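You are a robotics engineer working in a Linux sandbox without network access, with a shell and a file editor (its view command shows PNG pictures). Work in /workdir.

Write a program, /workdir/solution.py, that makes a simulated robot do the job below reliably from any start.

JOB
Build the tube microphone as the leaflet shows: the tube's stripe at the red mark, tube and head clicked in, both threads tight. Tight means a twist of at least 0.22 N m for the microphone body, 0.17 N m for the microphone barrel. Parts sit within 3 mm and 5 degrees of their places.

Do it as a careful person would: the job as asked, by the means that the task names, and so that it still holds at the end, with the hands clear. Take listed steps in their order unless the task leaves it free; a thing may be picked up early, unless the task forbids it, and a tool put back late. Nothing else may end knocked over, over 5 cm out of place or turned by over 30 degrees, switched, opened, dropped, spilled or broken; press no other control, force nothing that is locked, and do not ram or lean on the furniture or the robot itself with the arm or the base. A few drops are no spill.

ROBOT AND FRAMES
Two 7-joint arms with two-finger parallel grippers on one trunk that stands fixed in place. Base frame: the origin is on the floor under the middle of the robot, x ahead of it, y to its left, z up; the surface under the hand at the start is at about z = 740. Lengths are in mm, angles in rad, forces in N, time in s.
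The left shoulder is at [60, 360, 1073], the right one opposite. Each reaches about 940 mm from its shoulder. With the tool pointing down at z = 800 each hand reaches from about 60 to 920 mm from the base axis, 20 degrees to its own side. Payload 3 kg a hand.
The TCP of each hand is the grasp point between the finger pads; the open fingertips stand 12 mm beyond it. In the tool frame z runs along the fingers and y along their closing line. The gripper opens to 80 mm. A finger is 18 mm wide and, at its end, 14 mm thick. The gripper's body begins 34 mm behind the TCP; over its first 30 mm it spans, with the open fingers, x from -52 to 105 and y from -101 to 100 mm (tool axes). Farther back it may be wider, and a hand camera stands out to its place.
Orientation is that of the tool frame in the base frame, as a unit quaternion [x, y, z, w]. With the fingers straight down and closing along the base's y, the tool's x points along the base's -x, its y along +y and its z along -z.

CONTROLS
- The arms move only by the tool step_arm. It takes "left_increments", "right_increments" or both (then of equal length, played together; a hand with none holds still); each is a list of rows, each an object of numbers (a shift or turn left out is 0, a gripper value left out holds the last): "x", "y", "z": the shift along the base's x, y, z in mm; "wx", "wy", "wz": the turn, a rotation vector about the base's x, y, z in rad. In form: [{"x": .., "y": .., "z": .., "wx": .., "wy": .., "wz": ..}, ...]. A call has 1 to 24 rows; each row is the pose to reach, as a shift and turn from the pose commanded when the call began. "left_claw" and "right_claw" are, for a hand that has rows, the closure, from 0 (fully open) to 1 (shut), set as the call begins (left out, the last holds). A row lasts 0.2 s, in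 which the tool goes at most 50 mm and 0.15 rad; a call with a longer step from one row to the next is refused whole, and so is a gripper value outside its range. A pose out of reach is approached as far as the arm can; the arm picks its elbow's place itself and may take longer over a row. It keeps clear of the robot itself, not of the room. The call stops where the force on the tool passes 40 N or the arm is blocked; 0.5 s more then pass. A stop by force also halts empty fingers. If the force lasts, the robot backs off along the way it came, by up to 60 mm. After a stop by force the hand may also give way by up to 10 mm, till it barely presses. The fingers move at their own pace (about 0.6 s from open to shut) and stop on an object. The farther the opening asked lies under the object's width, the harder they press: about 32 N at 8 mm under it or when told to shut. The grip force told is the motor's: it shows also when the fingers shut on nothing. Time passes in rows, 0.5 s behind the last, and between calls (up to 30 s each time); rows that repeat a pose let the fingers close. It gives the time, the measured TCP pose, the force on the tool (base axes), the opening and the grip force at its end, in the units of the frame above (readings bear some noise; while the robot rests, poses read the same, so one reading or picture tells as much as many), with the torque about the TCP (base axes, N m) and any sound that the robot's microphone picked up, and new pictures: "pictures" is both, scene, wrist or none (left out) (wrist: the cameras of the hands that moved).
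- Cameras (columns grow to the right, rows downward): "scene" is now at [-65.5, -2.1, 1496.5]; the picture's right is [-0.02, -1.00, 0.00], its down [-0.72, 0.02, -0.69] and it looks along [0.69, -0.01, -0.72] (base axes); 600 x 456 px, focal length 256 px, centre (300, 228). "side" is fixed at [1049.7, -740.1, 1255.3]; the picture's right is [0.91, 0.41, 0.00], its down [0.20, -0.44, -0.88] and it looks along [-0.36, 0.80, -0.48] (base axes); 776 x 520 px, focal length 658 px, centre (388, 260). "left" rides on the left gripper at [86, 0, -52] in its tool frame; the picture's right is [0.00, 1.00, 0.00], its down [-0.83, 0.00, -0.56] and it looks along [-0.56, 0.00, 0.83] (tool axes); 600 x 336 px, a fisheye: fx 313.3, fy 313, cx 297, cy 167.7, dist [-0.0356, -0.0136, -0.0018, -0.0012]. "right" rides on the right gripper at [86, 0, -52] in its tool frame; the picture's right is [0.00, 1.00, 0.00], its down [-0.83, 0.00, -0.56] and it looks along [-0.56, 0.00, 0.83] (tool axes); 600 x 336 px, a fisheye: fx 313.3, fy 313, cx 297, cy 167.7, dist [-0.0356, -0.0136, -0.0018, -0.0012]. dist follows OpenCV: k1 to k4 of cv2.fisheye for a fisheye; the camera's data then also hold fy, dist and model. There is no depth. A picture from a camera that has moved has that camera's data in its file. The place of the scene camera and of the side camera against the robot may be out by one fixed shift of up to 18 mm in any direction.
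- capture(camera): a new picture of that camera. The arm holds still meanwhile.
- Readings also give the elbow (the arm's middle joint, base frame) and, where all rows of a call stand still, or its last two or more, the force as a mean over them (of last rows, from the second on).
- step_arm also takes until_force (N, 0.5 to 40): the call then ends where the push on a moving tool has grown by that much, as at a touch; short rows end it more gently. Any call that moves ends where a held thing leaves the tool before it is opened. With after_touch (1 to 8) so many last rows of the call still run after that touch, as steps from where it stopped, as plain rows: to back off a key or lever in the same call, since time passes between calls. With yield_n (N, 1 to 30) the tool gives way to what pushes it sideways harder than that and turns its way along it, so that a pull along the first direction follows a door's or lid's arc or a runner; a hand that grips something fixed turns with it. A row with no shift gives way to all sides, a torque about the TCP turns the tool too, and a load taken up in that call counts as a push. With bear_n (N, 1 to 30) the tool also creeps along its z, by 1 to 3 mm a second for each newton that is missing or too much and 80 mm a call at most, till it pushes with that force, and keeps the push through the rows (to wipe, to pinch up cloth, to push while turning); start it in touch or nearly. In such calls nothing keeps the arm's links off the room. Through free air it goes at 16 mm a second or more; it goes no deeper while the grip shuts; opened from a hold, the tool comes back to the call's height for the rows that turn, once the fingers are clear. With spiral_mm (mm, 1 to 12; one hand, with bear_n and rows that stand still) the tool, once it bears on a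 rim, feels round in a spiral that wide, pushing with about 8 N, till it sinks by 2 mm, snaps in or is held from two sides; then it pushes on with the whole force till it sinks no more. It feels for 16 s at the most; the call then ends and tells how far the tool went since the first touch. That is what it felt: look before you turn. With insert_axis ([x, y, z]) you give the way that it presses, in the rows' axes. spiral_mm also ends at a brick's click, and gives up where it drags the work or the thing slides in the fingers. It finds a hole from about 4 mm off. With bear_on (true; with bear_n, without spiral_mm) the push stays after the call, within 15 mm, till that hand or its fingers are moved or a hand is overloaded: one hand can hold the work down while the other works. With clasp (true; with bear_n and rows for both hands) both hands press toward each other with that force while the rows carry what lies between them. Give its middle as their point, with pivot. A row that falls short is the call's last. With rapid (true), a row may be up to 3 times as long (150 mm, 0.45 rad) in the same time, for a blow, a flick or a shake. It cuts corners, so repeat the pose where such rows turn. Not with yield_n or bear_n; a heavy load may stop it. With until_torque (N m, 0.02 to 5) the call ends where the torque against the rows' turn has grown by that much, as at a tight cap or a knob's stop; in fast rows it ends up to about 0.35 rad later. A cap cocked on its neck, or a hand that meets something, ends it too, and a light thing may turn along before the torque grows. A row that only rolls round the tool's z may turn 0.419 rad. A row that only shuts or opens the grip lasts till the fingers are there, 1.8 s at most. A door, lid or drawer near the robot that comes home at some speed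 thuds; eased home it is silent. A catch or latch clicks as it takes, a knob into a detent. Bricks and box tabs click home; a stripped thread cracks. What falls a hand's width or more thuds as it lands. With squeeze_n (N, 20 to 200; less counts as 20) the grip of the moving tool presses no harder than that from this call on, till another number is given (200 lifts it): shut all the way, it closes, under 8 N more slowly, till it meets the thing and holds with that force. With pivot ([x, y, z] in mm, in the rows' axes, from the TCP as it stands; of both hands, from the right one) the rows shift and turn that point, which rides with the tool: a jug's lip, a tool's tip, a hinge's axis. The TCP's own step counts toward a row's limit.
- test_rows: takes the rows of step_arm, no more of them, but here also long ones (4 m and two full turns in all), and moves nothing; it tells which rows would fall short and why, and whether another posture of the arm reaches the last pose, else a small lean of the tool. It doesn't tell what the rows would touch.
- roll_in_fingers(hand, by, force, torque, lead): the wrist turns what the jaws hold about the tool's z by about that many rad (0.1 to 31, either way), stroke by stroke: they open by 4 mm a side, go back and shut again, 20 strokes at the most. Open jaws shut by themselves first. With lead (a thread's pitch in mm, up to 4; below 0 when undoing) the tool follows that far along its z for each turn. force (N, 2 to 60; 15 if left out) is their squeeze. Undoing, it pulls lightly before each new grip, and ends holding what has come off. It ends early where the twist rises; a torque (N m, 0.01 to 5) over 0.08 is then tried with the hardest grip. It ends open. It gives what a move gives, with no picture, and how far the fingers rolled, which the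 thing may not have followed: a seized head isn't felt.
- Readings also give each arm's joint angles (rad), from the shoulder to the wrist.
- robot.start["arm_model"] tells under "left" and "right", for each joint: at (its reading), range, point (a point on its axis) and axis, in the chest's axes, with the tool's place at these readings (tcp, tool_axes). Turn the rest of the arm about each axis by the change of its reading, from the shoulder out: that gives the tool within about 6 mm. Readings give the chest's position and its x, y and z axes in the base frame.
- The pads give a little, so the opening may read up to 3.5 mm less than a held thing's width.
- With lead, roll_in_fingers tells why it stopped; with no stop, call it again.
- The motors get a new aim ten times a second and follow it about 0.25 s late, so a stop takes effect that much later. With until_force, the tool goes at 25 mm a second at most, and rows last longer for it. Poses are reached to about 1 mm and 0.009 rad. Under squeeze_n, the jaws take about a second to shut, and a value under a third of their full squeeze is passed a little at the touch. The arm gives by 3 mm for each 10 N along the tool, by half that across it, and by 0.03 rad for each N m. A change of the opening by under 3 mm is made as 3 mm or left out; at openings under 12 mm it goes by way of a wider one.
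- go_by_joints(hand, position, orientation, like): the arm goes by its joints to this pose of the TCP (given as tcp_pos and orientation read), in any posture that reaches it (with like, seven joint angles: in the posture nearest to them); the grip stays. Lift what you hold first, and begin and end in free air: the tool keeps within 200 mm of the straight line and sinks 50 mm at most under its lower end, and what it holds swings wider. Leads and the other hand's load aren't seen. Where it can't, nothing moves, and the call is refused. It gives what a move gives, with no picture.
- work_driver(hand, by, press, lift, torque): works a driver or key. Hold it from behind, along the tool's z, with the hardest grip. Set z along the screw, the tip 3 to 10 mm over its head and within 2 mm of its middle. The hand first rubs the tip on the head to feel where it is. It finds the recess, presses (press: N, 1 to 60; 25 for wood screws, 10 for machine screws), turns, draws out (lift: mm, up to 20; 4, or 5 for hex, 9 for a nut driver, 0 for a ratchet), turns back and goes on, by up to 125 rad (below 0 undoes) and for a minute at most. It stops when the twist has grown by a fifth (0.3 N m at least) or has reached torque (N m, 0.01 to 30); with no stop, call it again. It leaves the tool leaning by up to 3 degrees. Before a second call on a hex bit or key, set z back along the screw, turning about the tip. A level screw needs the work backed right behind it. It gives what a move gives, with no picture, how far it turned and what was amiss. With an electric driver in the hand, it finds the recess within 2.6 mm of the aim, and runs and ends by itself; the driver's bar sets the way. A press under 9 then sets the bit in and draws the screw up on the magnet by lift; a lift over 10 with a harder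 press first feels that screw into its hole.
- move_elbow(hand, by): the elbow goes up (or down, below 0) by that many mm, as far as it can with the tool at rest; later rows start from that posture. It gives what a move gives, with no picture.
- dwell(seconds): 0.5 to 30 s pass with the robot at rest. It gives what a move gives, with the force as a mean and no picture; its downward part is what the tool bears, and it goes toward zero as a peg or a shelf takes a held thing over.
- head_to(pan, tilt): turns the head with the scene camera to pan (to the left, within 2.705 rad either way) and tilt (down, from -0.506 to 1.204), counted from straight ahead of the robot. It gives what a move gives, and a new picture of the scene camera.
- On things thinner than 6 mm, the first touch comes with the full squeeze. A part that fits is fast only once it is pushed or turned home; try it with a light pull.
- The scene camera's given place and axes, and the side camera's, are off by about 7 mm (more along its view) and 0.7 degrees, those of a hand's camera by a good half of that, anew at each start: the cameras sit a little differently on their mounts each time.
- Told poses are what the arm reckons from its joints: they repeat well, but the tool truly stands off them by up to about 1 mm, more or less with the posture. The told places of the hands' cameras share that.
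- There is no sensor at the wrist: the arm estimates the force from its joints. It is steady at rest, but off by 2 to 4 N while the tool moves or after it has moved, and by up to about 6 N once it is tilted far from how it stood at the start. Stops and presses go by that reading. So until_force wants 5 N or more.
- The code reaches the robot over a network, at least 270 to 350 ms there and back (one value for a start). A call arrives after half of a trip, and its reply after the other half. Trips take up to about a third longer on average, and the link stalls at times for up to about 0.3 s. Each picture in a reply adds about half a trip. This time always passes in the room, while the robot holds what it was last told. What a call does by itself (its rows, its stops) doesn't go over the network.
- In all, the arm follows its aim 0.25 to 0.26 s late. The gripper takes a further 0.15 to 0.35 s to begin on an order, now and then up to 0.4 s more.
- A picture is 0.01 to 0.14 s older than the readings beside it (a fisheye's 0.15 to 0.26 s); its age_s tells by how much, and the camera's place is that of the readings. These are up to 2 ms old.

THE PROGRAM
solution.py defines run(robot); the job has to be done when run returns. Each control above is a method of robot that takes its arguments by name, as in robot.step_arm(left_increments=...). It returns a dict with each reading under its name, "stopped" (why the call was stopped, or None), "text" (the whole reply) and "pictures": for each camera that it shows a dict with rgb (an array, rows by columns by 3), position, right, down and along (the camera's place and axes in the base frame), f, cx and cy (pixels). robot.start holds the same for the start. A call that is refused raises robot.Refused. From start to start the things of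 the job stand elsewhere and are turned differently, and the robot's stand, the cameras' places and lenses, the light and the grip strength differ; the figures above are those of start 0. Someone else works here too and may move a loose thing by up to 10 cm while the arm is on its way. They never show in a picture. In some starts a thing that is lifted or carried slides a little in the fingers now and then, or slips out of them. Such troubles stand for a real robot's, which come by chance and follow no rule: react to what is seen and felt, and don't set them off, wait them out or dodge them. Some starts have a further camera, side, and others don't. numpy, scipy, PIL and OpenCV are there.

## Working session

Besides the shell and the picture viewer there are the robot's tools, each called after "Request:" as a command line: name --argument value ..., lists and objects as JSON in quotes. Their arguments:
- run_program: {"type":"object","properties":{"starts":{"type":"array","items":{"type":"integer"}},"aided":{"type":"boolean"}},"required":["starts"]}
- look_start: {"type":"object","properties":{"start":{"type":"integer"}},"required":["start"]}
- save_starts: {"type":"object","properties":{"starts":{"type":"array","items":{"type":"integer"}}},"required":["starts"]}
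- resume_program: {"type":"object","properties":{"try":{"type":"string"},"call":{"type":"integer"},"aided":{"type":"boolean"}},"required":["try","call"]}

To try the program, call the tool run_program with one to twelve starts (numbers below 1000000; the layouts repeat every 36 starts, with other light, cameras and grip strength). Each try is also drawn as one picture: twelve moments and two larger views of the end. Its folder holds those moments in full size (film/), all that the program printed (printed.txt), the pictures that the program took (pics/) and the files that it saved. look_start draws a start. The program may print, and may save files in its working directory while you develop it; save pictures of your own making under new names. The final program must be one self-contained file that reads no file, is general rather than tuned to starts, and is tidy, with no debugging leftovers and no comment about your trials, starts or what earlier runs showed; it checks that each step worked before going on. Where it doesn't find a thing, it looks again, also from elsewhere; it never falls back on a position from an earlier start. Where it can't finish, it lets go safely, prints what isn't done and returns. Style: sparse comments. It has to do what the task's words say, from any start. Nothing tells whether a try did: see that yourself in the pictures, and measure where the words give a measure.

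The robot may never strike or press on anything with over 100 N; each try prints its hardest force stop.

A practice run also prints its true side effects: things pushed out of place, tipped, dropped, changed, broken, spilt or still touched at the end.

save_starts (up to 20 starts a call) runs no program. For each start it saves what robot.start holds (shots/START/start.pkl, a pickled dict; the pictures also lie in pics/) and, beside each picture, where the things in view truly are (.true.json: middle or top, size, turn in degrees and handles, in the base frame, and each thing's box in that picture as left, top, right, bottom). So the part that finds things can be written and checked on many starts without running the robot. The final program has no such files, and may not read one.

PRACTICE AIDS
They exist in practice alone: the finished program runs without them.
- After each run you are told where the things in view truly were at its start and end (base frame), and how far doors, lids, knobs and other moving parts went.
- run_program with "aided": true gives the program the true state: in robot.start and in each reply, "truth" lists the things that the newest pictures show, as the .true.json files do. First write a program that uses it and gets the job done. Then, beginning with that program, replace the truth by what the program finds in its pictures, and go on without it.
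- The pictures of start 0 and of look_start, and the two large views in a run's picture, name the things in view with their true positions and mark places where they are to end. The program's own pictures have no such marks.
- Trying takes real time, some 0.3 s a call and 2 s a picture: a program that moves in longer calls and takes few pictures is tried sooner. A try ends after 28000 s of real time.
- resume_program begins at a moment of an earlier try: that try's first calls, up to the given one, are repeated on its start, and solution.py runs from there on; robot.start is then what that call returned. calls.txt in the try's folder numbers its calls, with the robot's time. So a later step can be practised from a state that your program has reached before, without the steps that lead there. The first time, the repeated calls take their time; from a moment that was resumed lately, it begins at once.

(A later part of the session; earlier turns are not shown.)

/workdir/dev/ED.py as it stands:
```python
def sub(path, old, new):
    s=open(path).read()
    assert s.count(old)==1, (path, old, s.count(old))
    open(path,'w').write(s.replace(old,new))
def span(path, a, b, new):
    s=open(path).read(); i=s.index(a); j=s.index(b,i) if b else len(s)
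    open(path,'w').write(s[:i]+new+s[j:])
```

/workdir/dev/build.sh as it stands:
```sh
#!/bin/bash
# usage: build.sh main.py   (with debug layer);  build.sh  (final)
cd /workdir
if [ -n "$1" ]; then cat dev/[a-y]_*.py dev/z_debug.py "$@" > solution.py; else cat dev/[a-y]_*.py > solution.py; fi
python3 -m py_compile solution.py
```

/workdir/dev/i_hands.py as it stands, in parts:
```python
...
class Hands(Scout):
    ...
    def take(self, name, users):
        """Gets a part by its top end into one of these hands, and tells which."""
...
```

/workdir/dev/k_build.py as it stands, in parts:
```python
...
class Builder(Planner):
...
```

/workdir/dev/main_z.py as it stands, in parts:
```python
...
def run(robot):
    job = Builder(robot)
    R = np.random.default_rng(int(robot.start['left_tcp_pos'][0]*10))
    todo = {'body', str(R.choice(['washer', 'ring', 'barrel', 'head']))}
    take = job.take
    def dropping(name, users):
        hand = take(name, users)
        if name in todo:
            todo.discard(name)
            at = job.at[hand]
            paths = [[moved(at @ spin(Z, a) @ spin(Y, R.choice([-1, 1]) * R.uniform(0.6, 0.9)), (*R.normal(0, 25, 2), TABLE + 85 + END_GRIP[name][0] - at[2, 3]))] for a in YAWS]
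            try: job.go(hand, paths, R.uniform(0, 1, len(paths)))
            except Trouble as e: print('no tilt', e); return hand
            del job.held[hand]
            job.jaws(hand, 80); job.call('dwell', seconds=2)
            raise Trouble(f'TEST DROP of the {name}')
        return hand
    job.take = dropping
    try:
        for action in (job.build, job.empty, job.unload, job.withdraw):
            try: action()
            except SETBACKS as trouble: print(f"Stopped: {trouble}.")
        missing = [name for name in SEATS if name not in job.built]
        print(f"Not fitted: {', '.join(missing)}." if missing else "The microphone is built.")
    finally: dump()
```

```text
truly, at the start (base frame, mm): microphone foot middle [816.0, 110.0, 762.0], turned -10.0 degrees; shock washer middle [566.0, -84.0, 747.0], turned -119.0 degrees; tube damper ring middle [519.0, 222.0, 746.0], turned -53.0 degrees; pop shield middle [590.0, 432.0, 852.0], turned 90.0 degrees; microphone body middle [783.0, -122.0, 764.0], turned 177.0 degrees; microphone tube middle [765.0, 266.0, 756.0], turned 137.0 degrees; microphone barrel middle [625.0, 90.0, 766.0], turned -77.0 degrees; capsule head middle [508.0, 360.0, 765.0], turned 168.0 degrees; leaflet middle [365.0, 48.0, 873.0], turned 90.0 degrees
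truly, at the end (base frame, mm): microphone foot middle [816.0, 110.0, 762.0], turned -10.0 degrees; shock washer middle [566.0, -84.0, 747.0], turned -119.0 degrees; tube damper ring middle [519.0, 222.0, 746.0], turned -53.0 degrees; pop shield middle [590.0, 432.0, 852.0], turned 90.0 degrees; microphone body middle [783.0, -122.0, 764.0], turned 177.0 degrees; microphone tube middle [765.0, 266.0, 756.0], turned 137.0 degrees; microphone barrel middle [625.0, 90.0, 766.0], turned -77.0 degrees; capsule head middle [508.0, 360.0, 765.0], turned 168.0 degrees; drum head middle [440.0, -555.0, 809.0], turned -90.0 degrees; leaflet middle [365.0, 48.0, 873.0], turned 90.0 degrees
"foot", self.place_foot, 4)
    ~~~~~~~~~~~~^^^^^^^^^^^^^^^^^^^^^^^^^^^^
  File "solution.py", line 2212, in _dpersist
    checkpoint(self, name); r = _persist(self, name, *a); dlog('DONE', name, r, TR(name)); return r
    ~~~~~~~~~~^^^^^^^^^^^^
  File "solution.py", line 2183, in checkpoint
    pickle.dump({k: v for k, v in job.__dict__.items() if k not in ('robot', 'reading', 'fences')} | dict(n=DBG['n'], fence_ends=[b.ends for b in job.fences], reading={k: v for k, v in job.reading.items() if k != 'pictures'}, arms=None, model={k: job.reading.get(k) for k in ('arm_model', 'chest position')}), open(f'cp_{DBG["n"]}_{tag}.pkl', 'wb'))
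    ~~~~~~~~~~~^^^^^^^^^^^^^^^^^^^^^^^^^^^^^^^^^^^^^^^^^^^^^^^^^^^^^^^^^^^^^^^^^^^^^^^^^^^^^^^^^^^^^^^^^^^^^^^^^^^^^^^^^^^^^^^^^^^^^^^^^^^^^^^^^^^^^^^^^^^^^^^^^^^^^^^^^^^^^^^^^^^^^^^^^^^^^^^^^^^^^^^^^^^^^^^^^^^^^^^^^^^^^^^^^^^^^^^^^^^^^^^^^^^^^^^^^^^^^^^^^^^^^^^^^^^^^^^^^^^^^^^^^^^^^^^^^^^^^^^^^^^^^^^^^^^^^^^^^^^^^^^^^^^^^^^^^^^^^^^^^^^^^^^^^^^^^^
AttributeError: Can't get local object 'run.<locals>.dropping'

Traceback (most recent call last):
  File "solution.py", line 2245, in run
    try: action()
         ~~~~~~^^
  File "solution.py", line 2093, in build
    self.persist("foot", self.place_foot, 4)
    ~~~~~~~~~~~~^^^^^^^^^^^^^^^^^^^^^^^^^^^^
  File "solution.py", line 2212, in _dpersist
    checkpoint(self, name); r = _persist(self, name, *a); dlog('DONE', name, r, TR(name)); return r
    ~~~~~~~~~~^^^^^^^^^^^^
  File "solution.py", line 2183, in checkpoint
    pickle.dump({k: v for k, v in job.__dict__.items() if k not in ('robot', 'reading', 'fences')} | dict(n=DBG['n'], fence_ends=[b.ends for b in job.fences], reading={k: v for k, v in job.reading.items() if k != 'pictures'}, arms=None, model={k: job.reading.get(k) for k in ('arm_model', 'chest position')}), open(f'cp_{DBG["n"]}_{tag}.pkl', 'wb'))
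    ~~~~~~~~~~~^^^^^^^^^^^^^^^^^^^^^^^^^^^^^^^^^^^^^^^^^^^^^^^^^^^^^^^^^^^^^^^^^^^^^^^^^^^^^^^^^^^^^^^^^^^^^^^^^^^^^^^^^^^^^^^^^^^^^^^^^^^^^^^^^^^^^^^^^^^^^^^^^^^^^^^^^^^^^^^^^^^^^^^^^^^^^^^^^^^^^^^^^^^^^^^^^^^^^^^^^^^^^^^^^^^^^^^^^^^^^^^^^^^^^^^^^^^^^^^^^^^^^^^^^^^^^^^^^^^^^^^^^^^^^^^^^^^^^^^^^^^^^^^^^^^^^^^^^^^^^^^^^^^^^^^^^^^^^^^^^^^^^^^^^^^^^^
AttributeError: Can't get local object 'run.<locals>.dropping'

start 285: the program crashed; ended at 79 s after 29 calls; force stops 0; side effects: none; picture: runs/071_start285/film.png
truly, at the start (base frame, mm): microphone foot middle [590.0, 37.0, 762.0], turned 172.0 degrees; shock washer middle [754.0, 9.0, 747.0], turned -47.0 degrees; tube damper ring middle [703.0, 198.0, 746.0], turned -163.0 degrees; pop shield middle [590.0, 482.0, 852.0], turned 90.0 degrees; microphone body middle [805.0, 122.0, 764.0], turned 43.0 degrees; microphone tube middle [642.0, 166.0, 756.0], turned -33.0 degrees; microphone barrel middle [612.0, -173.0, 766.0], turned 9.0 degrees; capsule head middle [652.0, 421.0, 765.0], turned -135.0 degrees; leaflet middle [374.0, 167.0, 873.0], turned 93.0 degrees
truly, at the end (base frame, mm): microphone foot middle [590.0, 37.0, 762.0], turned 172.0 degrees; shock washer middle [754.0, 9.0, 747.0], turned -47.0 degrees; tube damper ring middle [703.0, 198.0, 746.0], turned -163.0 degrees; pop shield middle [590.0, 482.0, 852.0], turned 90.0 degrees; microphone body middle [805.0, 122.0, 764.0], turned 43.0 degrees; microphone tube middle [642.0, 166.0, 756.0], turned -33.0 degrees; microphone barrel middle [612.0, -173.0, 766.0], turned 9.0 degrees; capsule head middle [652.0, 421.0, 765.0], turned -135.0 degrees; leaflet middle [374.0, 167.0, 873.0], turned 93.0 degrees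; drum head middle [440.0, -505.0, 809.0], turned -90.0 degrees; drum shell middle [495.0, -790.0, 790.0], turned -90.0 degrees
"foot", self.place_foot, 4)
    ~~~~~~~~~~~~^^^^^^^^^^^^^^^^^^^^^^^^^^^^
  File "solution.py", line 2212, in _dpersist
    checkpoint(self, name); r = _persist(self, name, *a); dlog('DONE', name, r, TR(name)); return r
    ~~~~~~~~~~^^^^^^^^^^^^
  File "solution.py", line 2183, in checkpoint
    pickle.dump({k: v for k, v in job.__dict__.items() if k not in ('robot', 'reading', 'fences')} | dict(n=DBG['n'], fence_ends=[b.ends for b in job.fences], reading={k: v for k, v in job.reading.items() if k != 'pictures'}, arms=None, model={k: job.reading.get(k) for k in ('arm_model', 'chest position')}), open(f'cp_{DBG["n"]}_{tag}.pkl', 'wb'))
    ~~~~~~~~~~~^^^^^^^^^^^^^^^^^^^^^^^^^^^^^^^^^^^^^^^^^^^^^^^^^^^^^^^^^^^^^^^^^^^^^^^^^^^^^^^^^^^^^^^^^^^^^^^^^^^^^^^^^^^^^^^^^^^^^^^^^^^^^^^^^^^^^^^^^^^^^^^^^^^^^^^^^^^^^^^^^^^^^^^^^^^^^^^^^^^^^^^^^^^^^^^^^^^^^^^^^^^^^^^^^^^^^^^^^^^^^^^^^^^^^^^^^^^^^^^^^^^^^^^^^^^^^^^^^^^^^^^^^^^^^^^^^^^^^^^^^^^^^^^^^^^^^^^^^^^^^^^^^^^^^^^^^^^^^^^^^^^^^^^^^^^^^^
AttributeError: Can't get local object 'run.<locals>.dropping'

Traceback (most recent call last):
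  File "solution.py", line 2245, in run
    try: action()
         ~~~~~~^^
  File "solution.py", line 2093, in build
    self.persist("foot", self.place_foot, 4)
    ~~~~~~~~~~~~^^^^^^^^^^^^^^^^^^^^^^^^^^^^
  File "solution.py", line 2212, in _dpersist
    checkpoint(self, name); r = _persist(self, name, *a); dlog('DONE', name, r, TR(name)); return r
    ~~~~~~~~~~^^^^^^^^^^^^
  File "solution.py", line 2183, in checkpoint
    pickle.dump({k: v for k, v in job.__dict__.items() if k not in ('robot', 'reading', 'fences')} | dict(n=DBG['n'], fence_ends=[b.ends for b in job.fences], reading={k: v for k, v in job.reading.items() if k != 'pictures'}, arms=None, model={k: job.reading.get(k) for k in ('arm_model', 'chest position')}), open(f'cp_{DBG["n"]}_{tag}.pkl', 'wb'))
    ~~~~~~~~~~~^^^^^^^^^^^^^^^^^^^^^^^^^^^^^^^^^^^^^^^^^^^^^^^^^^^^^^^^^^^^^^^^^^^^^^^^^^^^^^^^^^^^^^^^^^^^^^^^^^^^^^^^^^^^^^^^^^^^^^^^^^^^^^^^^^^^^^^^^^^^^^^^^^^^^^^^^^^^^^^^^^^^^^^^^^^^^^^^^^^^^^^^^^^^^^^^^^^^^^^^^^^^^^^^^^^^^^^^^^^^^^^^^^^^^^^^^^^^^^^^^^^^^^^^^^^^^^^^^^^^^^^^^^^^^^^^^^^^^^^^^^^^^^^^^^^^^^^^^^^^^^^^^^^^^^^^^^^^^^^^^^^^^^^^^^^^^^
AttributeError: Can't get local object 'run.<locals>.dropping'

start 377: the program crashed; ended at 81 s after 29 calls; force stops 0; side effects: none; picture: runs/071_start377/film.png
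truly, at the start (base frame, mm): microphone foot middle [643.0, -24.0, 762.0], turned -119.0 degrees; shock washer middle [823.0, -27.0, 747.0], turned 22.0 degrees; tube damper ring middle [771.0, 217.0, 746.0], turned -34.0 degrees; pop shield middle [590.0, 332.0, 852.0], turned 90.0 degrees; microphone body middle [645.0, -197.0, 764.0], turned -9.0 degrees; microphone tube middle [651.0, 179.0, 756.0], turned 157.0 degrees; microphone barrel middle [758.0, -233.0, 766.0], turned -14.0 degrees; capsule head middle [442.0, 258.0, 765.0], turned 19.0 degrees; leaflet middle [402.0, -44.0, 873.0], turned 96.0 degrees
truly, at the end (base frame, mm): microphone foot middle [643.0, -24.0, 762.0], turned -119.0 degrees; shock washer middle [823.0, -27.0, 747.0], turned 22.0 degrees; tube damper ring middle [771.0, 217.0, 746.0], turned -34.0 degrees; pop shield middle [590.0, 332.0, 852.0], turned 90.0 degrees; microphone body middle [645.0, -197.0, 764.0], turned -9.0 degrees; microphone tube middle [651.0, 179.0, 756.0], turned 157.0 degrees; microphone barrel middle [758.0, -233.0, 766.0], turned -14.0 degrees; capsule head middle [442.0, 258.0, 765.0], turned 19.0 degrees; leaflet middle [402.0, -44.0, 873.0], turned 96.0 degrees; drum head middle [440.0, -655.0, 809.0], turned -90.0 degrees
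"foot", self.place_foot, 4)
    ~~~~~~~~~~~~^^^^^^^^^^^^^^^^^^^^^^^^^^^^
  File "solution.py", line 2212, in _dpersist
    checkpoint(self, name); r = _persist(self, name, *a); dlog('DONE', name, r, TR(name)); return r
    ~~~~~~~~~~^^^^^^^^^^^^
  File "solution.py", line 2183, in checkpoint
    pickle.dump({k: v for k, v in job.__dict__.items() if k not in ('robot', 'reading', 'fences')} | dict(n=DBG['n'], fence_ends=[b.ends for b in job.fences], reading={k: v for k, v in job.reading.items() if k != 'pictures'}, arms=None, model={k: job.reading.get(k) for k in ('arm_model', 'chest position')}), open(f'cp_{DBG["n"]}_{tag}.pkl', 'wb'))
    ~~~~~~~~~~~^^^^^^^^^^^^^^^^^^^^^^^^^^^^^^^^^^^^^^^^^^^^^^^^^^^^^^^^^^^^^^^^^^^^^^^^^^^^^^^^^^^^^^^^^^^^^^^^^^^^^^^^^^^^^^^^^^^^^^^^^^^^^^^^^^^^^^^^^^^^^^^^^^^^^^^^^^^^^^^^^^^^^^^^^^^^^^^^^^^^^^^^^^^^^^^^^^^^^^^^^^^^^^^^^^^^^^^^^^^^^^^^^^^^^^^^^^^^^^^^^^^^^^^^^^^^^^^^^^^^^^^^^^^^^^^^^^^^^^^^^^^^^^^^^^^^^^^^^^^^^^^^^^^^^^^^^^^^^^^^^^^^^^^^^^^^^^
AttributeError: Can't get local object 'run.<locals>.dropping'

Traceback (most recent call last):
  File "solution.py", line 2245, in run
    try: action()
         ~~~~~~^^
  File "solution.py", line 2093, in build
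    self.persist("foot", self.place_foot, 4)
    ~~~~~~~~~~~~^^^^^^^^^^^^^^^^^^^^^^^^^^^^
  File "solution.py", line 2212, in _dpersist
    checkpoint(self, name); r = _persist(self, name, *a); dlog('DONE', name, r, TR(name)); return r
    ~~~~~~~~~~^^^^^^^^^^^^
  File "solution.py", line 2183, in checkpoint
    pickle.dump({k: v for k, v in job.__dict__.items() if k not in ('robot', 'reading', 'fences')} | dict(n=DBG['n'], fence_ends=[b.ends for b in job.fences], reading={k: v for k, v in job.reading.items() if k != 'pictures'}, arms=None, model={k: job.reading.get(k) for k in ('arm_model', 'chest position')}), open(f'cp_{DBG["n"]}_{tag}.pkl', 'wb'))
    ~~~~~~~~~~~^^^^^^^^^^^^^^^^^^^^^^^^^^^^^^^^^^^^^^^^^^^^^^^^^^^^^^^^^^^^^^^^^^^^^^^^^^^^^^^^^^^^^^^^^^^^^^^^^^^^^^^^^^^^^^^^^^^^^^^^^^^^^^^^^^^^^^^^^^^^^^^^^^^^^^^^^^^^^^^^^^^^^^^^^^^^^^^^^^^^^^^^^^^^^^^^^^^^^^^^^^^^^^^^^^^^^^^^^^^^^^^^^^^^^^^^^^^^^^^^^^^^^^^^^^^^^^^^^^^^^^^^^^^^^^^^^^^^^^^^^^^^^^^^^^^^^^^^^^^^^^^^^^^^^^^^^^^^^^^^^^^^^^^^^^^^^^
AttributeError: Can't get local object 'run.<locals>.dropping'

start 309: the program crashed; ended at 73 s after 26 calls; force stops 0; side effects: none; picture: runs/071_start309/film.png
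truly, at the start (base frame, mm): microphone foot middle [763.0, -55.0, 762.0], turned -52.0 degrees; shock washer middle [675.0, -273.0, 747.0], turned -131.0 degrees; tube damper ring middle [711.0, 108.0, 746.0], turned -103.0 degrees; pop shield middle [590.0, 332.0, 852.0], turned 90.0 degrees; microphone body middle [569.0, -41.0, 764.0], turned 26.0 degrees; microphone tube middle [542.0, 187.0, 756.0], turned 150.0 degrees; microphone barrel middle [553.0, -216.0, 766.0], turned -137.0 degrees; capsule head middle [763.0, 226.0, 765.0], turned -177.0 degrees; leaflet middle [396.0, 93.0, 873.0], turned 86.0 degrees; drum head middle [440.0, -655.0, 809.0], turned -90.0 degrees
truly, at the end (base frame, mm): microphone foot middle [763.0, -55.0, 762.0], turned -52.0 degrees; shock washer middle [675.0, -273.0, 747.0], turned -131.0 degrees; tube damper ring middle [711.0, 108.0, 746.0], turned -103.0 degrees; pop shield middle [590.0, 332.0, 852.0], turned 90.0 degrees; microphone body middle [569.0, -41.0, 764.0], turned 26.0 degrees; microphone tube middle [542.0, 187.0, 756.0], turned 150.0 degrees; microphone barrel middle [553.0, -216.0, 766.0], turned -137.0 degrees; capsule head middle [763.0, 226.0, 765.0], turned -177.0 degrees; leaflet middle [396.0, 93.0, 873.0], turned 86.0 degrees
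"foot", self.place_foot, 4)
    ~~~~~~~~~~~~^^^^^^^^^^^^^^^^^^^^^^^^^^^^
  File "solution.py", line 2212, in _dpersist
    checkpoint(self, name); r = _persist(self, name, *a); dlog('DONE', name, r, TR(name)); return r
    ~~~~~~~~~~^^^^^^^^^^^^
  File "solution.py", line 2183, in checkpoint
    pickle.dump({k: v for k, v in job.__dict__.items() if k not in ('robot', 'reading', 'fences')} | dict(n=DBG['n'], fence_ends=[b.ends for b in job.fences], reading={k: v for k, v in job.reading.items() if k != 'pictures'}, arms=None, model={k: job.reading.get(k) for k in ('arm_model', 'chest position')}), open(f'cp_{DBG["n"]}_{tag}.pkl', 'wb'))
    ~~~~~~~~~~~^^^^^^^^^^^^^^^^^^^^^^^^^^^^^^^^^^^^^^^^^^^^^^^^^^^^^^^^^^^^^^^^^^^^^^^^^^^^^^^^^^^^^^^^^^^^^^^^^^^^^^^^^^^^^^^^^^^^^^^^^^^^^^^^^^^^^^^^^^^^^^^^^^^^^^^^^^^^^^^^^^^^^^^^^^^^^^^^^^^^^^^^^^^^^^^^^^^^^^^^^^^^^^^^^^^^^^^^^^^^^^^^^^^^^^^^^^^^^^^^^^^^^^^^^^^^^^^^^^^^^^^^^^^^^^^^^^^^^^^^^^^^^^^^^^^^^^^^^^^^^^^^^^^^^^^^^^^^^^^^^^^^^^^^^^^^^^
AttributeError: Can't get local object 'run.<locals>.dropping'

Traceback (most recent call last):
  File "solution.py", line 2245, in run
    try: action()
         ~~~~~~^^
  File "solution.py", line 2093, in build
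    self.persist("foot", self.place_foot, 4)
    ~~~~~~~~~~~~^^^^^^^^^^^^^^^^^^^^^^^^^^^^
  File "solution.py", line 2212, in _dpersist
    checkpoint(self, name); r = _persist(self, name, *a); dlog('DONE', name, r, TR(name)); return r
    ~~~~~~~~~~^^^^^^^^^^^^
  File "solution.py", line 2183, in checkpoint
    pickle.dump({k: v for k, v in job.__dict__.items() if k not in ('robot', 'reading', 'fences')} | dict(n=DBG['n'], fence_ends=[b.ends for b in job.fences], reading={k: v for k, v in job.reading.items() if k != 'pictures'}, arms=None, model={k: job.reading.get(k) for k in ('arm_model', 'chest position')}), open(f'cp_{DBG["n"]}_{tag}.pkl', 'wb'))
    ~~~~~~~~~~~^^^^^^^^^^^^^^^^^^^^^^^^^^^^^^^^^^^^^^^^^^^^^^^^^^^^^^^^^^^^^^^^^^^^^^^^^^^^^^^^^^^^^^^^^^^^^^^^^^^^^^^^^^^^^^^^^^^^^^^^^^^^^^^^^^^^^^^^^^^^^^^^^^^^^^^^^^^^^^^^^^^^^^^^^^^^^^^^^^^^^^^^^^^^^^^^^^^^^^^^^^^^^^^^^^^^^^^^^^^^^^^^^^^^^^^^^^^^^^^^^^^^^^^^^^^^^^^^^^^^^^^^^^^^^^^^^^^^^^^^^^^^^^^^^^^^^^^^^^^^^^^^^^^^^^^^^^^^^^^^^^^^^^^^^^^^^^
AttributeError: Can't get local object 'run.<locals>.dropping'

start 298: the program crashed; ended at 87 s after 31 calls; force stops 0; side effects: none; picture: runs/071_start298/film.png
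truly, at the start (base frame, mm): microphone foot middle [678.0, 0.0, 762.0], turned 128.0 degrees; shock washer middle [843.0, -33.0, 747.0], turned 114.0 degrees; tube damper ring middle [790.0, 343.0, 746.0], turned 50.0 degrees; pop shield middle [640.0, 382.0, 852.0], turned 90.0 degrees; microphone body middle [775.0, -223.0, 764.0], turned -114.0 degrees; microphone tube middle [655.0, 174.0, 756.0], turned -103.0 degrees; microphone barrel middle [552.0, -282.0, 766.0], turned 172.0 degrees; capsule head middle [517.0, 353.0, 765.0], turned 129.0 degrees; leaflet middle [415.0, 30.0, 873.0], turned 88.0 degrees; drum head middle [490.0, -605.0, 809.0], turned -90.0 degrees
truly, at the end (base frame, mm): microphone foot middle [678.0, 0.0, 762.0], turned 128.0 degrees; shock washer middle [843.0, -33.0, 747.0], turned 114.0 degrees; tube damper ring middle [790.0, 343.0, 746.0], turned 50.0 degrees; pop shield middle [640.0, 382.0, 852.0], turned 90.0 degrees; microphone body middle [775.0, -223.0, 764.0], turned -114.0 degrees; microphone tube middle [655.0, 174.0, 756.0], turned -103.0 degrees; microphone barrel middle [552.0, -282.0, 766.0], turned 172.0 degrees; capsule head middle [517.0, 353.0, 765.0], turned 129.0 degrees; leaflet middle [415.0, 30.0, 873.0], turned 88.0 degrees; drum head middle [490.0, -605.0, 809.0], turned -90.0 degrees
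"foot", self.place_foot, 4)
    ~~~~~~~~~~~~^^^^^^^^^^^^^^^^^^^^^^^^^^^^
  File "solution.py", line 2212, in _dpersist
    checkpoint(self, name); r = _persist(self, name, *a); dlog('DONE', name, r, TR(name)); return r
    ~~~~~~~~~~^^^^^^^^^^^^
  File "solution.py", line 2183, in checkpoint
    pickle.dump({k: v for k, v in job.__dict__.items() if k not in ('robot', 'reading', 'fences')} | dict(n=DBG['n'], fence_ends=[b.ends for b in job.fences], reading={k: v for k, v in job.reading.items() if k != 'pictures'}, arms=None, model={k: job.reading.get(k) for k in ('arm_model', 'chest position')}), open(f'cp_{DBG["n"]}_{tag}.pkl', 'wb'))
    ~~~~~~~~~~~^^^^^^^^^^^^^^^^^^^^^^^^^^^^^^^^^^^^^^^^^^^^^^^^^^^^^^^^^^^^^^^^^^^^^^^^^^^^^^^^^^^^^^^^^^^^^^^^^^^^^^^^^^^^^^^^^^^^^^^^^^^^^^^^^^^^^^^^^^^^^^^^^^^^^^^^^^^^^^^^^^^^^^^^^^^^^^^^^^^^^^^^^^^^^^^^^^^^^^^^^^^^^^^^^^^^^^^^^^^^^^^^^^^^^^^^^^^^^^^^^^^^^^^^^^^^^^^^^^^^^^^^^^^^^^^^^^^^^^^^^^^^^^^^^^^^^^^^^^^^^^^^^^^^^^^^^^^^^^^^^^^^^^^^^^^^^^
AttributeError: Can't get local object 'run.<locals>.dropping'

Traceback (most recent call last):
  File "solution.py", line 2245, in run
    try: action()
         ~~~~~~^^
  File "solution.py", line 2093, in build
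    self.persist("foot", self.place_foot, 4)
    ~~~~~~~~~~~~^^^^^^^^^^^^^^^^^^^^^^^^^^^^
  File "solution.py", line 2212, in _dpersist
    checkpoint(self, name); r = _persist(self, name, *a); dlog('DONE', name, r, TR(name)); return r
    ~~~~~~~~~~^^^^^^^^^^^^
  File "solution.py", line 2183, in checkpoint
    pickle.dump({k: v for k, v in job.__dict__.items() if k not in ('robot', 'reading', 'fences')} | dict(n=DBG['n'], fence_ends=[b.ends for b in job.fences], reading={k: v for k, v in job.reading.items() if k != 'pictures'}, arms=None, model={k: job.reading.get(k) for k in ('arm_model', 'chest position')}), open(f'cp_{DBG["n"]}_{tag}.pkl', 'wb'))
    ~~~~~~~~~~~^^^^^^^^^^^^^^^^^^^^^^^^^^^^^^^^^^^^^^^^^^^^^^^^^^^^^^^^^^^^^^^^^^^^^^^^^^^^^^^^^^^^^^^^^^^^^^^^^^^^^^^^^^^^^^^^^^^^^^^^^^^^^^^^^^^^^^^^^^^^^^^^^^^^^^^^^^^^^^^^^^^^^^^^^^^^^^^^^^^^^^^^^^^^^^^^^^^^^^^^^^^^^^^^^^^^^^^^^^^^^^^^^^^^^^^^^^^^^^^^^^^^^^^^^^^^^^^^^^^^^^^^^^^^^^^^^^^^^^^^^^^^^^^^^^^^^^^^^^^^^^^^^^^^^^^^^^^^^^^^^^^^^^^^^^^^^^
AttributeError: Can't get local object 'run.<locals>.dropping'

start 380: the program crashed; ended at 82 s after 28 calls; force stops 0; side effects: none; picture: runs/071_start380/film.png
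truly, at the start (base frame, mm): microphone foot middle [814.0, 91.0, 762.0], turned 131.0 degrees; shock washer middle [555.0, -47.0, 747.0], turned 90.0 degrees; tube damper ring middle [516.0, 332.0, 746.0], turned -114.0 degrees; pop shield middle [590.0, 432.0, 852.0], turned 90.0 degrees; microphone body middle [574.0, 213.0, 764.0], turned 139.0 degrees; microphone tube middle [752.0, 273.0, 756.0], turned -147.0 degrees; microphone barrel middle [631.0, 63.0, 766.0], turned 30.0 degrees; capsule head middle [790.0, 410.0, 765.0], turned -29.0 degrees; leaflet middle [361.0, 80.0, 873.0], turned 90.0 degrees
truly, at the end (base frame, mm): microphone foot middle [814.0, 91.0, 762.0], turned 131.0 degrees; shock washer middle [555.0, -47.0, 747.0], turned 90.0 degrees; tube damper ring middle [516.0, 332.0, 746.0], turned -114.0 degrees; pop shield middle [590.0, 432.0, 852.0], turned 90.0 degrees; microphone body middle [574.0, 213.0, 764.0], turned 139.0 degrees; microphone tube middle [752.0, 273.0, 756.0], turned -147.0 degrees; microphone barrel middle [631.0, 63.0, 766.0], turned 30.0 degrees; capsule head middle [790.0, 410.0, 765.0], turned -29.0 degrees; drum head middle [440.0, -555.0, 809.0], turned -90.0 degrees; leaflet middle [361.0, 80.0, 873.0], turned 90.0 degrees
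"foot", self.place_foot, 4)
    ~~~~~~~~~~~~^^^^^^^^^^^^^^^^^^^^^^^^^^^^
  File "solution.py", line 2212, in _dpersist
    checkpoint(self, name); r = _persist(self, name, *a); dlog('DONE', name, r, TR(name)); return r
    ~~~~~~~~~~^^^^^^^^^^^^
  File "solution.py", line 2183, in checkpoint
    pickle.dump({k: v for k, v in job.__dict__.items() if k not in ('robot', 'reading', 'fences')} | dict(n=DBG['n'], fence_ends=[b.ends for b in job.fences], reading={k: v for k, v in job.reading.items() if k != 'pictures'}, arms=None, model={k: job.reading.get(k) for k in ('arm_model', 'chest position')}), open(f'cp_{DBG["n"]}_{tag}.pkl', 'wb'))
    ~~~~~~~~~~~^^^^^^^^^^^^^^^^^^^^^^^^^^^^^^^^^^^^^^^^^^^^^^^^^^^^^^^^^^^^^^^^^^^^^^^^^^^^^^^^^^^^^^^^^^^^^^^^^^^^^^^^^^^^^^^^^^^^^^^^^^^^^^^^^^^^^^^^^^^^^^^^^^^^^^^^^^^^^^^^^^^^^^^^^^^^^^^^^^^^^^^^^^^^^^^^^^^^^^^^^^^^^^^^^^^^^^^^^^^^^^^^^^^^^^^^^^^^^^^^^^^^^^^^^^^^^^^^^^^^^^^^^^^^^^^^^^^^^^^^^^^^^^^^^^^^^^^^^^^^^^^^^^^^^^^^^^^^^^^^^^^^^^^^^^^^^^
AttributeError: Can't get local object 'run.<locals>.dropping'

Traceback (most recent call last):
  File "solution.py", line 2245, in run
    try: action()
         ~~~~~~^^
  File "solution.py", line 2093, in build
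    self.persist("foot", self.place_foot, 4)
    ~~~~~~~~~~~~^^^^^^^^^^^^^^^^^^^^^^^^^^^^
  File "solution.py", line 2212, in _dpersist
    checkpoint(self, name); r = _persist(self, name, *a); dlog('DONE', name, r, TR(name)); return r
    ~~~~~~~~~~^^^^^^^^^^^^
  File "solution.py", line 2183, in checkpoint
    pickle.dump({k: v for k, v in job.__dict__.items() if k not in ('robot', 'reading', 'fences')} | dict(n=DBG['n'], fence_ends=[b.ends for b in job.fences], reading={k: v for k, v in job.reading.items() if k != 'pictures'}, arms=None, model={k: job.reading.get(k) for k in ('arm_model', 'chest position')}), open(f'cp_{DBG["n"]}_{tag}.pkl', 'wb'))
    ~~~~~~~~~~~^^^^^^^^^^^^^^^^^^^^^^^^^^^^^^^^^^^^^^^^^^^^^^^^^^^^^^^^^^^^^^^^^^^^^^^^^^^^^^^^^^^^^^^^^^^^^^^^^^^^^^^^^^^^^^^^^^^^^^^^^^^^^^^^^^^^^^^^^^^^^^^^^^^^^^^^^^^^^^^^^^^^^^^^^^^^^^^^^^^^^^^^^^^^^^^^^^^^^^^^^^^^^^^^^^^^^^^^^^^^^^^^^^^^^^^^^^^^^^^^^^^^^^^^^^^^^^^^^^^^^^^^^^^^^^^^^^^^^^^^^^^^^^^^^^^^^^^^^^^^^^^^^^^^^^^^^^^^^^^^^^^^^^^^^^^^^^
AttributeError: Can't get local object 'run.<locals>.dropping'

start 386: the program crashed; ended at 84 s after 28 calls; force stops 0; side effects: none; picture: runs/071_start386/film.png
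truly, at the start (base frame, mm): microphone foot middle [769.0, 127.0, 762.0], turned 130.0 degrees; shock washer middle [587.0, 22.0, 747.0], turned -63.0 degrees; tube damper ring middle [576.0, 169.0, 746.0], turned -105.0 degrees; pop shield middle [590.0, 482.0, 852.0], turned 90.0 degrees; microphone body middle [663.0, -23.0, 764.0], turned -16.0 degrees; microphone tube middle [559.0, 250.0, 756.0], turned -152.0 degrees; microphone barrel middle [856.0, -88.0, 766.0], turned 15.0 degrees; capsule head middle [759.0, 441.0, 765.0], turned -25.0 degrees; leaflet middle [380.0, 106.0, 873.0], turned 86.0 degrees; drum head middle [440.0, -505.0, 809.0], turned -90.0 degrees
truly, at the end (base frame, mm): microphone foot middle [769.0, 127.0, 762.0], turned 130.0 degrees; shock washer middle [587.0, 22.0, 747.0], turned -63.0 degrees; tube damper ring middle [576.0, 169.0, 746.0], turned -105.0 degrees; pop shield middle [590.0, 482.0, 852.0], turned 90.0 degrees; microphone body middle [663.0, -23.0, 764.0], turned -16.0 degrees; microphone tube middle [559.0, 250.0, 756.0], turned -152.0 degrees; microphone barrel middle [856.0, -88.0, 766.0], turned 15.0 degrees; capsule head middle [759.0, 441.0, 765.0], turned -25.0 degrees; leaflet middle [380.0, 106.0, 873.0], turned 86.0 degrees; drum head middle [440.0, -505.0, 809.0], turned -90.0 degrees; drum shell middle [495.0, -790.0, 790.0], turned -90.0 degrees
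"foot", self.place_foot, 4)
    ~~~~~~~~~~~~^^^^^^^^^^^^^^^^^^^^^^^^^^^^
  File "solution.py", line 2212, in _dpersist
    checkpoint(self, name); r = _persist(self, name, *a); dlog('DONE', name, r, TR(name)); return r
    ~~~~~~~~~~^^^^^^^^^^^^
  File "solution.py", line 2183, in checkpoint
    pickle.dump({k: v for k, v in job.__dict__.items() if k not in ('robot', 'reading', 'fences')} | dict(n=DBG['n'], fence_ends=[b.ends for b in job.fences], reading={k: v for k, v in job.reading.items() if k != 'pictures'}, arms=None, model={k: job.reading.get(k) for k in ('arm_model', 'chest position')}), open(f'cp_{DBG["n"]}_{tag}.pkl', 'wb'))
    ~~~~~~~~~~~^^^^^^^^^^^^^^^^^^^^^^^^^^^^^^^^^^^^^^^^^^^^^^^^^^^^^^^^^^^^^^^^^^^^^^^^^^^^^^^^^^^^^^^^^^^^^^^^^^^^^^^^^^^^^^^^^^^^^^^^^^^^^^^^^^^^^^^^^^^^^^^^^^^^^^^^^^^^^^^^^^^^^^^^^^^^^^^^^^^^^^^^^^^^^^^^^^^^^^^^^^^^^^^^^^^^^^^^^^^^^^^^^^^^^^^^^^^^^^^^^^^^^^^^^^^^^^^^^^^^^^^^^^^^^^^^^^^^^^^^^^^^^^^^^^^^^^^^^^^^^^^^^^^^^^^^^^^^^^^^^^^^^^^^^^^^^^
AttributeError: Can't get local object 'run.<locals>.dropping'

Traceback (most recent call last):
  File "solution.py", line 2245, in run
    try: action()
         ~~~~~~^^
  File "solution.py", line 2093, in build
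    self.persist("foot", self.place_foot, 4)
    ~~~~~~~~~~~~^^^^^^^^^^^^^^^^^^^^^^^^^^^^
  File "solution.py", line 2212, in _dpersist
    checkpoint(self, name); r = _persist(self, name, *a); dlog('DONE', name, r, TR(name)); return r
    ~~~~~~~~~~^^^^^^^^^^^^
  File "solution.py", line 2183, in checkpoint
    pickle.dump({k: v for k, v in job.__dict__.items() if k not in ('robot', 'reading', 'fences')} | dict(n=DBG['n'], fence_ends=[b.ends for b in job.fences], reading={k: v for k, v in job.reading.items() if k != 'pictures'}, arms=None, model={k: job.reading.get(k) for k in ('arm_model', 'chest position')}), open(f'cp_{DBG["n"]}_{tag}.pkl', 'wb'))
    ~~~~~~~~~~~^^^^^^^^^^^^^^^^^^^^^^^^^^^^^^^^^^^^^^^^^^^^^^^^^^^^^^^^^^^^^^^^^^^^^^^^^^^^^^^^^^^^^^^^^^^^^^^^^^^^^^^^^^^^^^^^^^^^^^^^^^^^^^^^^^^^^^^^^^^^^^^^^^^^^^^^^^^^^^^^^^^^^^^^^^^^^^^^^^^^^^^^^^^^^^^^^^^^^^^^^^^^^^^^^^^^^^^^^^^^^^^^^^^^^^^^^^^^^^^^^^^^^^^^^^^^^^^^^^^^^^^^^^^^^^^^^^^^^^^^^^^^^^^^^^^^^^^^^^^^^^^^^^^^^^^^^^^^^^^^^^^^^^^^^^^^^^
AttributeError: Can't get local object 'run.<locals>.dropping'

start 393: the program crashed; ended at 82 s after 29 calls; force stops 0; side effects: none; picture: runs/071_start393/film.png
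truly, at the start (base frame, mm): microphone foot middle [590.0, 37.0, 762.0], turned 172.0 degrees; shock washer middle [754.0, 9.0, 747.0], turned -47.0 degrees; tube damper ring middle [703.0, 198.0, 746.0], turned -163.0 degrees; pop shield middle [590.0, 482.0, 852.0], turned 90.0 degrees; microphone body middle [805.0, 121.0, 764.0], turned 43.0 degrees; microphone tube middle [642.0, 166.0, 756.0], turned -33.0 degrees; microphone barrel middle [612.0, -174.0, 766.0], turned 9.0 degrees; capsule head middle [652.0, 421.0, 765.0], turned -135.0 degrees; leaflet middle [374.0, 167.0, 873.0], turned 93.0 degrees; drum head middle [440.0, -505.0, 809.0], turned -90.0 degrees
truly, at the end (base frame, mm): microphone foot middle [590.0, 37.0, 762.0], turned 172.0 degrees; shock washer middle [754.0, 9.0, 747.0], turned -47.0 degrees; tube damper ring middle [703.0, 198.0, 746.0], turned -163.0 degrees; pop shield middle [590.0, 482.0, 852.0], turned 90.0 degrees; microphone body middle [805.0, 121.0, 764.0], turned 43.0 degrees; microphone tube middle [642.0, 166.0, 756.0], turned -33.0 degrees; microphone barrel middle [612.0, -174.0, 766.0], turned 9.0 degrees; capsule head middle [652.0, 421.0, 765.0], turned -135.0 degrees; leaflet middle [374.0, 167.0, 873.0], turned 93.0 degrees; drum head middle [440.0, -505.0, 809.0], turned -90.0 degrees; drum shell middle [495.0, -790.0, 790.0], turned -90.0 degrees
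"foot", self.place_foot, 4)
    ~~~~~~~~~~~~^^^^^^^^^^^^^^^^^^^^^^^^^^^^
  File "solution.py", line 2212, in _dpersist
    checkpoint(self, name); r = _persist(self, name, *a); dlog('DONE', name, r, TR(name)); return r
    ~~~~~~~~~~^^^^^^^^^^^^
  File "solution.py", line 2183, in checkpoint
    pickle.dump({k: v for k, v in job.__dict__.items() if k not in ('robot', 'reading', 'fences')} | dict(n=DBG['n'], fence_ends=[b.ends for b in job.fences], reading={k: v for k, v in job.reading.items() if k != 'pictures'}, arms=None, model={k: job.reading.get(k) for k in ('arm_model', 'chest position')}), open(f'cp_{DBG["n"]}_{tag}.pkl', 'wb'))
    ~~~~~~~~~~~^^^^^^^^^^^^^^^^^^^^^^^^^^^^^^^^^^^^^^^^^^^^^^^^^^^^^^^^^^^^^^^^^^^^^^^^^^^^^^^^^^^^^^^^^^^^^^^^^^^^^^^^^^^^^^^^^^^^^^^^^^^^^^^^^^^^^^^^^^^^^^^^^^^^^^^^^^^^^^^^^^^^^^^^^^^^^^^^^^^^^^^^^^^^^^^^^^^^^^^^^^^^^^^^^^^^^^^^^^^^^^^^^^^^^^^^^^^^^^^^^^^^^^^^^^^^^^^^^^^^^^^^^^^^^^^^^^^^^^^^^^^^^^^^^^^^^^^^^^^^^^^^^^^^^^^^^^^^^^^^^^^^^^^^^^^^^^
AttributeError: Can't get local object 'run.<locals>.dropping'

Traceback (most recent call last):
  File "solution.py", line 2245, in run
    try: action()
         ~~~~~~^^
  File "solution.py", line 2093, in build
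    self.persist("foot", self.place_foot, 4)
    ~~~~~~~~~~~~^^^^^^^^^^^^^^^^^^^^^^^^^^^^
  File "solution.py", line 2212, in _dpersist
    checkpoint(self, name); r = _persist(self, name, *a); dlog('DONE', name, r, TR(name)); return r
    ~~~~~~~~~~^^^^^^^^^^^^
  File "solution.py", line 2183, in checkpoint
    pickle.dump({k: v for k, v in job.__dict__.items() if k not in ('robot', 'reading', 'fences')} | dict(n=DBG['n'], fence_ends=[b.ends for b in job.fences], reading={k: v for k, v in job.reading.items() if k != 'pictures'}, arms=None, model={k: job.reading.get(k) for k in ('arm_model', 'chest position')}), open(f'cp_{DBG["n"]}_{tag}.pkl', 'wb'))
    ~~~~~~~~~~~^^^^^^^^^^^^^^^^^^^^^^^^^^^^^^^^^^^^^^^^^^^^^^^^^^^^^^^^^^^^^^^^^^^^^^^^^^^^^^^^^^^^^^^^^^^^^^^^^^^^^^^^^^^^^^^^^^^^^^^^^^^^^^^^^^^^^^^^^^^^^^^^^^^^^^^^^^^^^^^^^^^^^^^^^^^^^^^^^^^^^^^^^^^^^^^^^^^^^^^^^^^^^^^^^^^^^^^^^^^^^^^^^^^^^^^^^^^^^^^^^^^^^^^^^^^^^^^^^^^^^^^^^^^^^^^^^^^^^^^^^^^^^^^^^^^^^^^^^^^^^^^^^^^^^^^^^^^^^^^^^^^^^^^^^^^^^^
AttributeError: Can't get local object 'run.<locals>.dropping'

start 397: the program crashed; ended at 81 s after 29 calls; force stops 0; side effects: none; picture: runs/071_start397/film.png
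truly, at the start (base frame, mm): microphone foot middle [753.0, 7.0, 762.0], turned -158.0 degrees; shock washer middle [668.0, -393.0, 747.0], turned -153.0 degrees; tube damper ring middle [492.0, 207.0, 746.0], turned 101.0 degrees; pop shield middle [590.0, 282.0, 852.0], turned 90.0 degrees; microphone body middle [598.0, -80.0, 764.0], turned -50.0 degrees; microphone tube middle [690.0, 137.0, 756.0], turned -44.0 degrees; microphone barrel middle [687.0, -202.0, 766.0], turned 160.0 degrees; capsule head middle [759.0, 164.0, 765.0], turned -96.0 degrees; leaflet middle [367.0, -62.0, 873.0], turned 92.0 degrees
truly, at the end (base frame, mm): microphone foot middle [753.0, 7.0, 762.0], turned -158.0 degrees; shock washer middle [668.0, -393.0, 747.0], turned -153.0 degrees; tube damper ring middle [492.0, 207.0, 746.0], turned 101.0 degrees; pop shield middle [590.0, 282.0, 852.0], turned 90.0 degrees; microphone body middle [598.0, -80.0, 764.0], turned -50.0 degrees; microphone tube middle [690.0, 137.0, 756.0], turned -44.0 degrees; microphone barrel middle [687.0, -202.0, 766.0], turned 160.0 degrees; capsule head middle [759.0, 164.0, 765.0], turned -96.0 degrees; drum head middle [440.0, -705.0, 809.0], turned -90.0 degrees; leaflet middle [367.0, -62.0, 873.0], turned 92.0 degrees
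"foot", self.place_foot, 4)
    ~~~~~~~~~~~~^^^^^^^^^^^^^^^^^^^^^^^^^^^^
  File "solution.py", line 2212, in _dpersist
    checkpoint(self, name); r = _persist(self, name, *a); dlog('DONE', name, r, TR(name)); return r
    ~~~~~~~~~~^^^^^^^^^^^^
  File "solution.py", line 2183, in checkpoint
    pickle.dump({k: v for k, v in job.__dict__.items() if k not in ('robot', 'reading', 'fences')} | dict(n=DBG['n'], fence_ends=[b.ends for b in job.fences], reading={k: v for k, v in job.reading.items() if k != 'pictures'}, arms=None, model={k: job.reading.get(k) for k in ('arm_model', 'chest position')}), open(f'cp_{DBG["n"]}_{tag}.pkl', 'wb'))
    ~~~~~~~~~~~^^^^^^^^^^^^^^^^^^^^^^^^^^^^^^^^^^^^^^^^^^^^^^^^^^^^^^^^^^^^^^^^^^^^^^^^^^^^^^^^^^^^^^^^^^^^^^^^^^^^^^^^^^^^^^^^^^^^^^^^^^^^^^^^^^^^^^^^^^^^^^^^^^^^^^^^^^^^^^^^^^^^^^^^^^^^^^^^^^^^^^^^^^^^^^^^^^^^^^^^^^^^^^^^^^^^^^^^^^^^^^^^^^^^^^^^^^^^^^^^^^^^^^^^^^^^^^^^^^^^^^^^^^^^^^^^^^^^^^^^^^^^^^^^^^^^^^^^^^^^^^^^^^^^^^^^^^^^^^^^^^^^^^^^^^^^^^
AttributeError: Can't get local object 'run.<locals>.dropping'

Traceback (most recent call last):
  File "solution.py", line 2245, in run
    try: action()
         ~~~~~~^^
  File "solution.py", line 2093, in build
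    self.persist("foot", self.place_foot, 4)
    ~~~~~~~~~~~~^^^^^^^^^^^^^^^^^^^^^^^^^^^^
  File "solution.py", line 2212, in _dpersist
    checkpoint(self, name); r = _persist(self, name, *a); dlog('DONE', name, r, TR(name)); return r
    ~~~~~~~~~~^^^^^^^^^^^^
  File "solution.py", line 2183, in checkpoint
    pickle.dump({k: v for k, v in job.__dict__.items() if k not in ('robot', 'reading', 'fences')} | dict(n=DBG['n'], fence_ends=[b.ends for b in job.fences], reading={k: v for k, v in job.reading.items() if k != 'pictures'}, arms=None, model={k: job.reading.get(k) for k in ('arm_model', 'chest position')}), open(f'cp_{DBG["n"]}_{tag}.pkl', 'wb'))
    ~~~~~~~~~~~^^^^^^^^^^^^^^^^^^^^^^^^^^^^^^^^^^^^^^^^^^^^^^^^^^^^^^^^^^^^^^^^^^^^^^^^^^^^^^^^^^^^^^^^^^^^^^^^^^^^^^^^^^^^^^^^^^^^^^^^^^^^^^^^^^^^^^^^^^^^^^^^^^^^^^^^^^^^^^^^^^^^^^^^^^^^^^^^^^^^^^^^^^^^^^^^^^^^^^^^^^^^^^^^^^^^^^^^^^^^^^^^^^^^^^^^^^^^^^^^^^^^^^^^^^^^^^^^^^^^^^^^^^^^^^^^^^^^^^^^^^^^^^^^^^^^^^^^^^^^^^^^^^^^^^^^^^^^^^^^^^^^^^^^^^^^^^
AttributeError: Can't get local object 'run.<locals>.dropping'
```

```bash
cd /workdir/dev; python3 - <<'E'
from ED import *
sub('main_z.py','''    take = job.take
    def dropping(name, users):
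        hand = take(name, users)
''','''    take = Builder.take
    def dropping(job, name, users):
        hand = take(job, name, users)
''')
sub('main_z.py','job.take = dropping','Builder.take = dropping')
E
grep -E "best|confirm|spot" ../runs/071_start360/log.txt | cut -c1-200; grep -hE "confirm" ../runs/071_start*/log.txt | cut -c1-170; ./build.sh dev/main_z.py
```

```text
[24]    best leaflet q 0.29 [358.32 -41.42 740.  ] hd 90 tilt 0
[24]    best rack q 0.46 [590.87 269.98 740.  ] hd 90 tilt 0
[24]    best foot q 0.54 [775.98  27.51 740.  ] hd -165 tilt 0
[24]    best ring q 0.49 [498.37  58.14 740.  ] hd 0 tilt 0
[24]    best barrel q 0.59 [ 645.2  -332.18  767.01] hd -26 tilt 89
[24]    best body q 0.46 [ 542.33 -237.23  740.  ] hd 1 tilt 0
[24]    best tube q 0.39 [647.5  146.39 757.81] hd 58 tilt 96
[24]    best head q 0.44 [537.93 230.55 764.93] hd 61 tilt 67
[24]    best washer q 0.63 [ 643.21 -175.95  740.  ] hd 0 tilt 0
[47]    best leaflet q 0.31 [358.11 -43.24 740.  ] hd 90 tilt 0
[47]    best rack q 0.43 [590.42 269.53 740.  ] hd 90 tilt 0
[47]    best foot q 0.52 [775.33  27.56 740.  ] hd -164 tilt 0
[47]    best ring q 0.45 [497.48  56.87 740.  ] hd 0 tilt 0
[47]    best barrel q 0.55 [ 645.45 -332.11  767.4 ] hd -25 tilt 89
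[47]    best body q 0.47 [ 542.72 -237.67  740.  ] hd 3 tilt 0
[47]    best tube q 0.38 [649.08 145.19 758.97] hd 72 tilt 96
[47]    best head q 0.47 [537.04 230.56 765.98] hd 62 tilt 66
[47]    best washer q 0.62 [ 643.47 -175.76  740.  ] hd 0 tilt 0
[49]    best tube q 0.44 [648.59 147.42 757.89] hd 68 tilt 96
[49]    spot tube True [649.01 147.09 758.84] hd 68 tilt 96
[49]    confirm tube True [649.01 147.09 758.84] hd 68 tilt 96 TRUE tube [656.0, 166.0, 756.0] yaw -23.0 tilt 96 z [732.0, 779.0]
[29]    confirm tube True [642.47 187.94 757.87] hd -96 tilt 96 TRUE tube [642.0, 166.0, 756.0] yaw -33.0 tilt 96 z [732.0, 779.0]
[31]    confirm tube True [674.77 180.   757.74] hd -164 tilt 96 TRUE tube [655.0, 174.0, 756.0] yaw -103.0 tilt 96 z [732.0, 779.0]
[26]    confirm tube True [541.58 166.53 758.03] hd 89 tilt 96 TRUE tube [542.0, 187.0, 756.0] yaw 150.0 tilt 96 z [732.0, 779.0]
[49]    confirm tube True [649.01 147.09 758.84] hd 68 tilt 96 TRUE tube [656.0, 166.0, 756.0] yaw -23.0 tilt 96 z [732.0, 779.0]
[29]    confirm tube True [760.34 244.34 757.93] hd 75 tilt 96 TRUE tube [765.0, 266.0, 756.0] yaw 137.0 tilt 96 z [732.0, 779.0]
[29]    confirm tube True [652.9  156.62 758.14] hd 96 tilt 96 TRUE tube [651.0, 179.0, 756.0] yaw 157.0 tilt 96 z [732.0, 779.0]
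[28]    confirm tube True [770.12 262.68 757.75] hd 151 tilt 96 TRUE tube [752.0, 273.0, 756.0] yaw -147.0 tilt 96 z [732.0, 779.0]
[28]    confirm tube True [576.76 237.35 757.85] hd 146 tilt 96 TRUE tube [559.0, 250.0, 756.0] yaw -152.0 tilt 96 z [732.0, 779.0]
[28]    confirm tube True [579.91 203.47 757.58] hd -1 tilt 96 TRUE tube [600.0, 203.0, 756.0] yaw 61.0 tilt 96 z [732.0, 779.0]
[29]    confirm tube True [644.28 188.46 757.79] hd -94 tilt 96 TRUE tube [642.0, 166.0, 756.0] yaw -33.0 tilt 96 z [732.0, 779.0]
[29]    confirm tube True [694.65 157.87 758.47] hd -104 tilt 96 TRUE tube [690.0, 137.0, 756.0] yaw -44.0 tilt 96 z [732.0, 779.0]
[26]    confirm tube True [575.91 101.26 758.23] hd 53 tilt 96 TRUE tube [589.0, 117.0, 756.0] yaw 115.0 tilt 96 z [732.0, 779.0]
```

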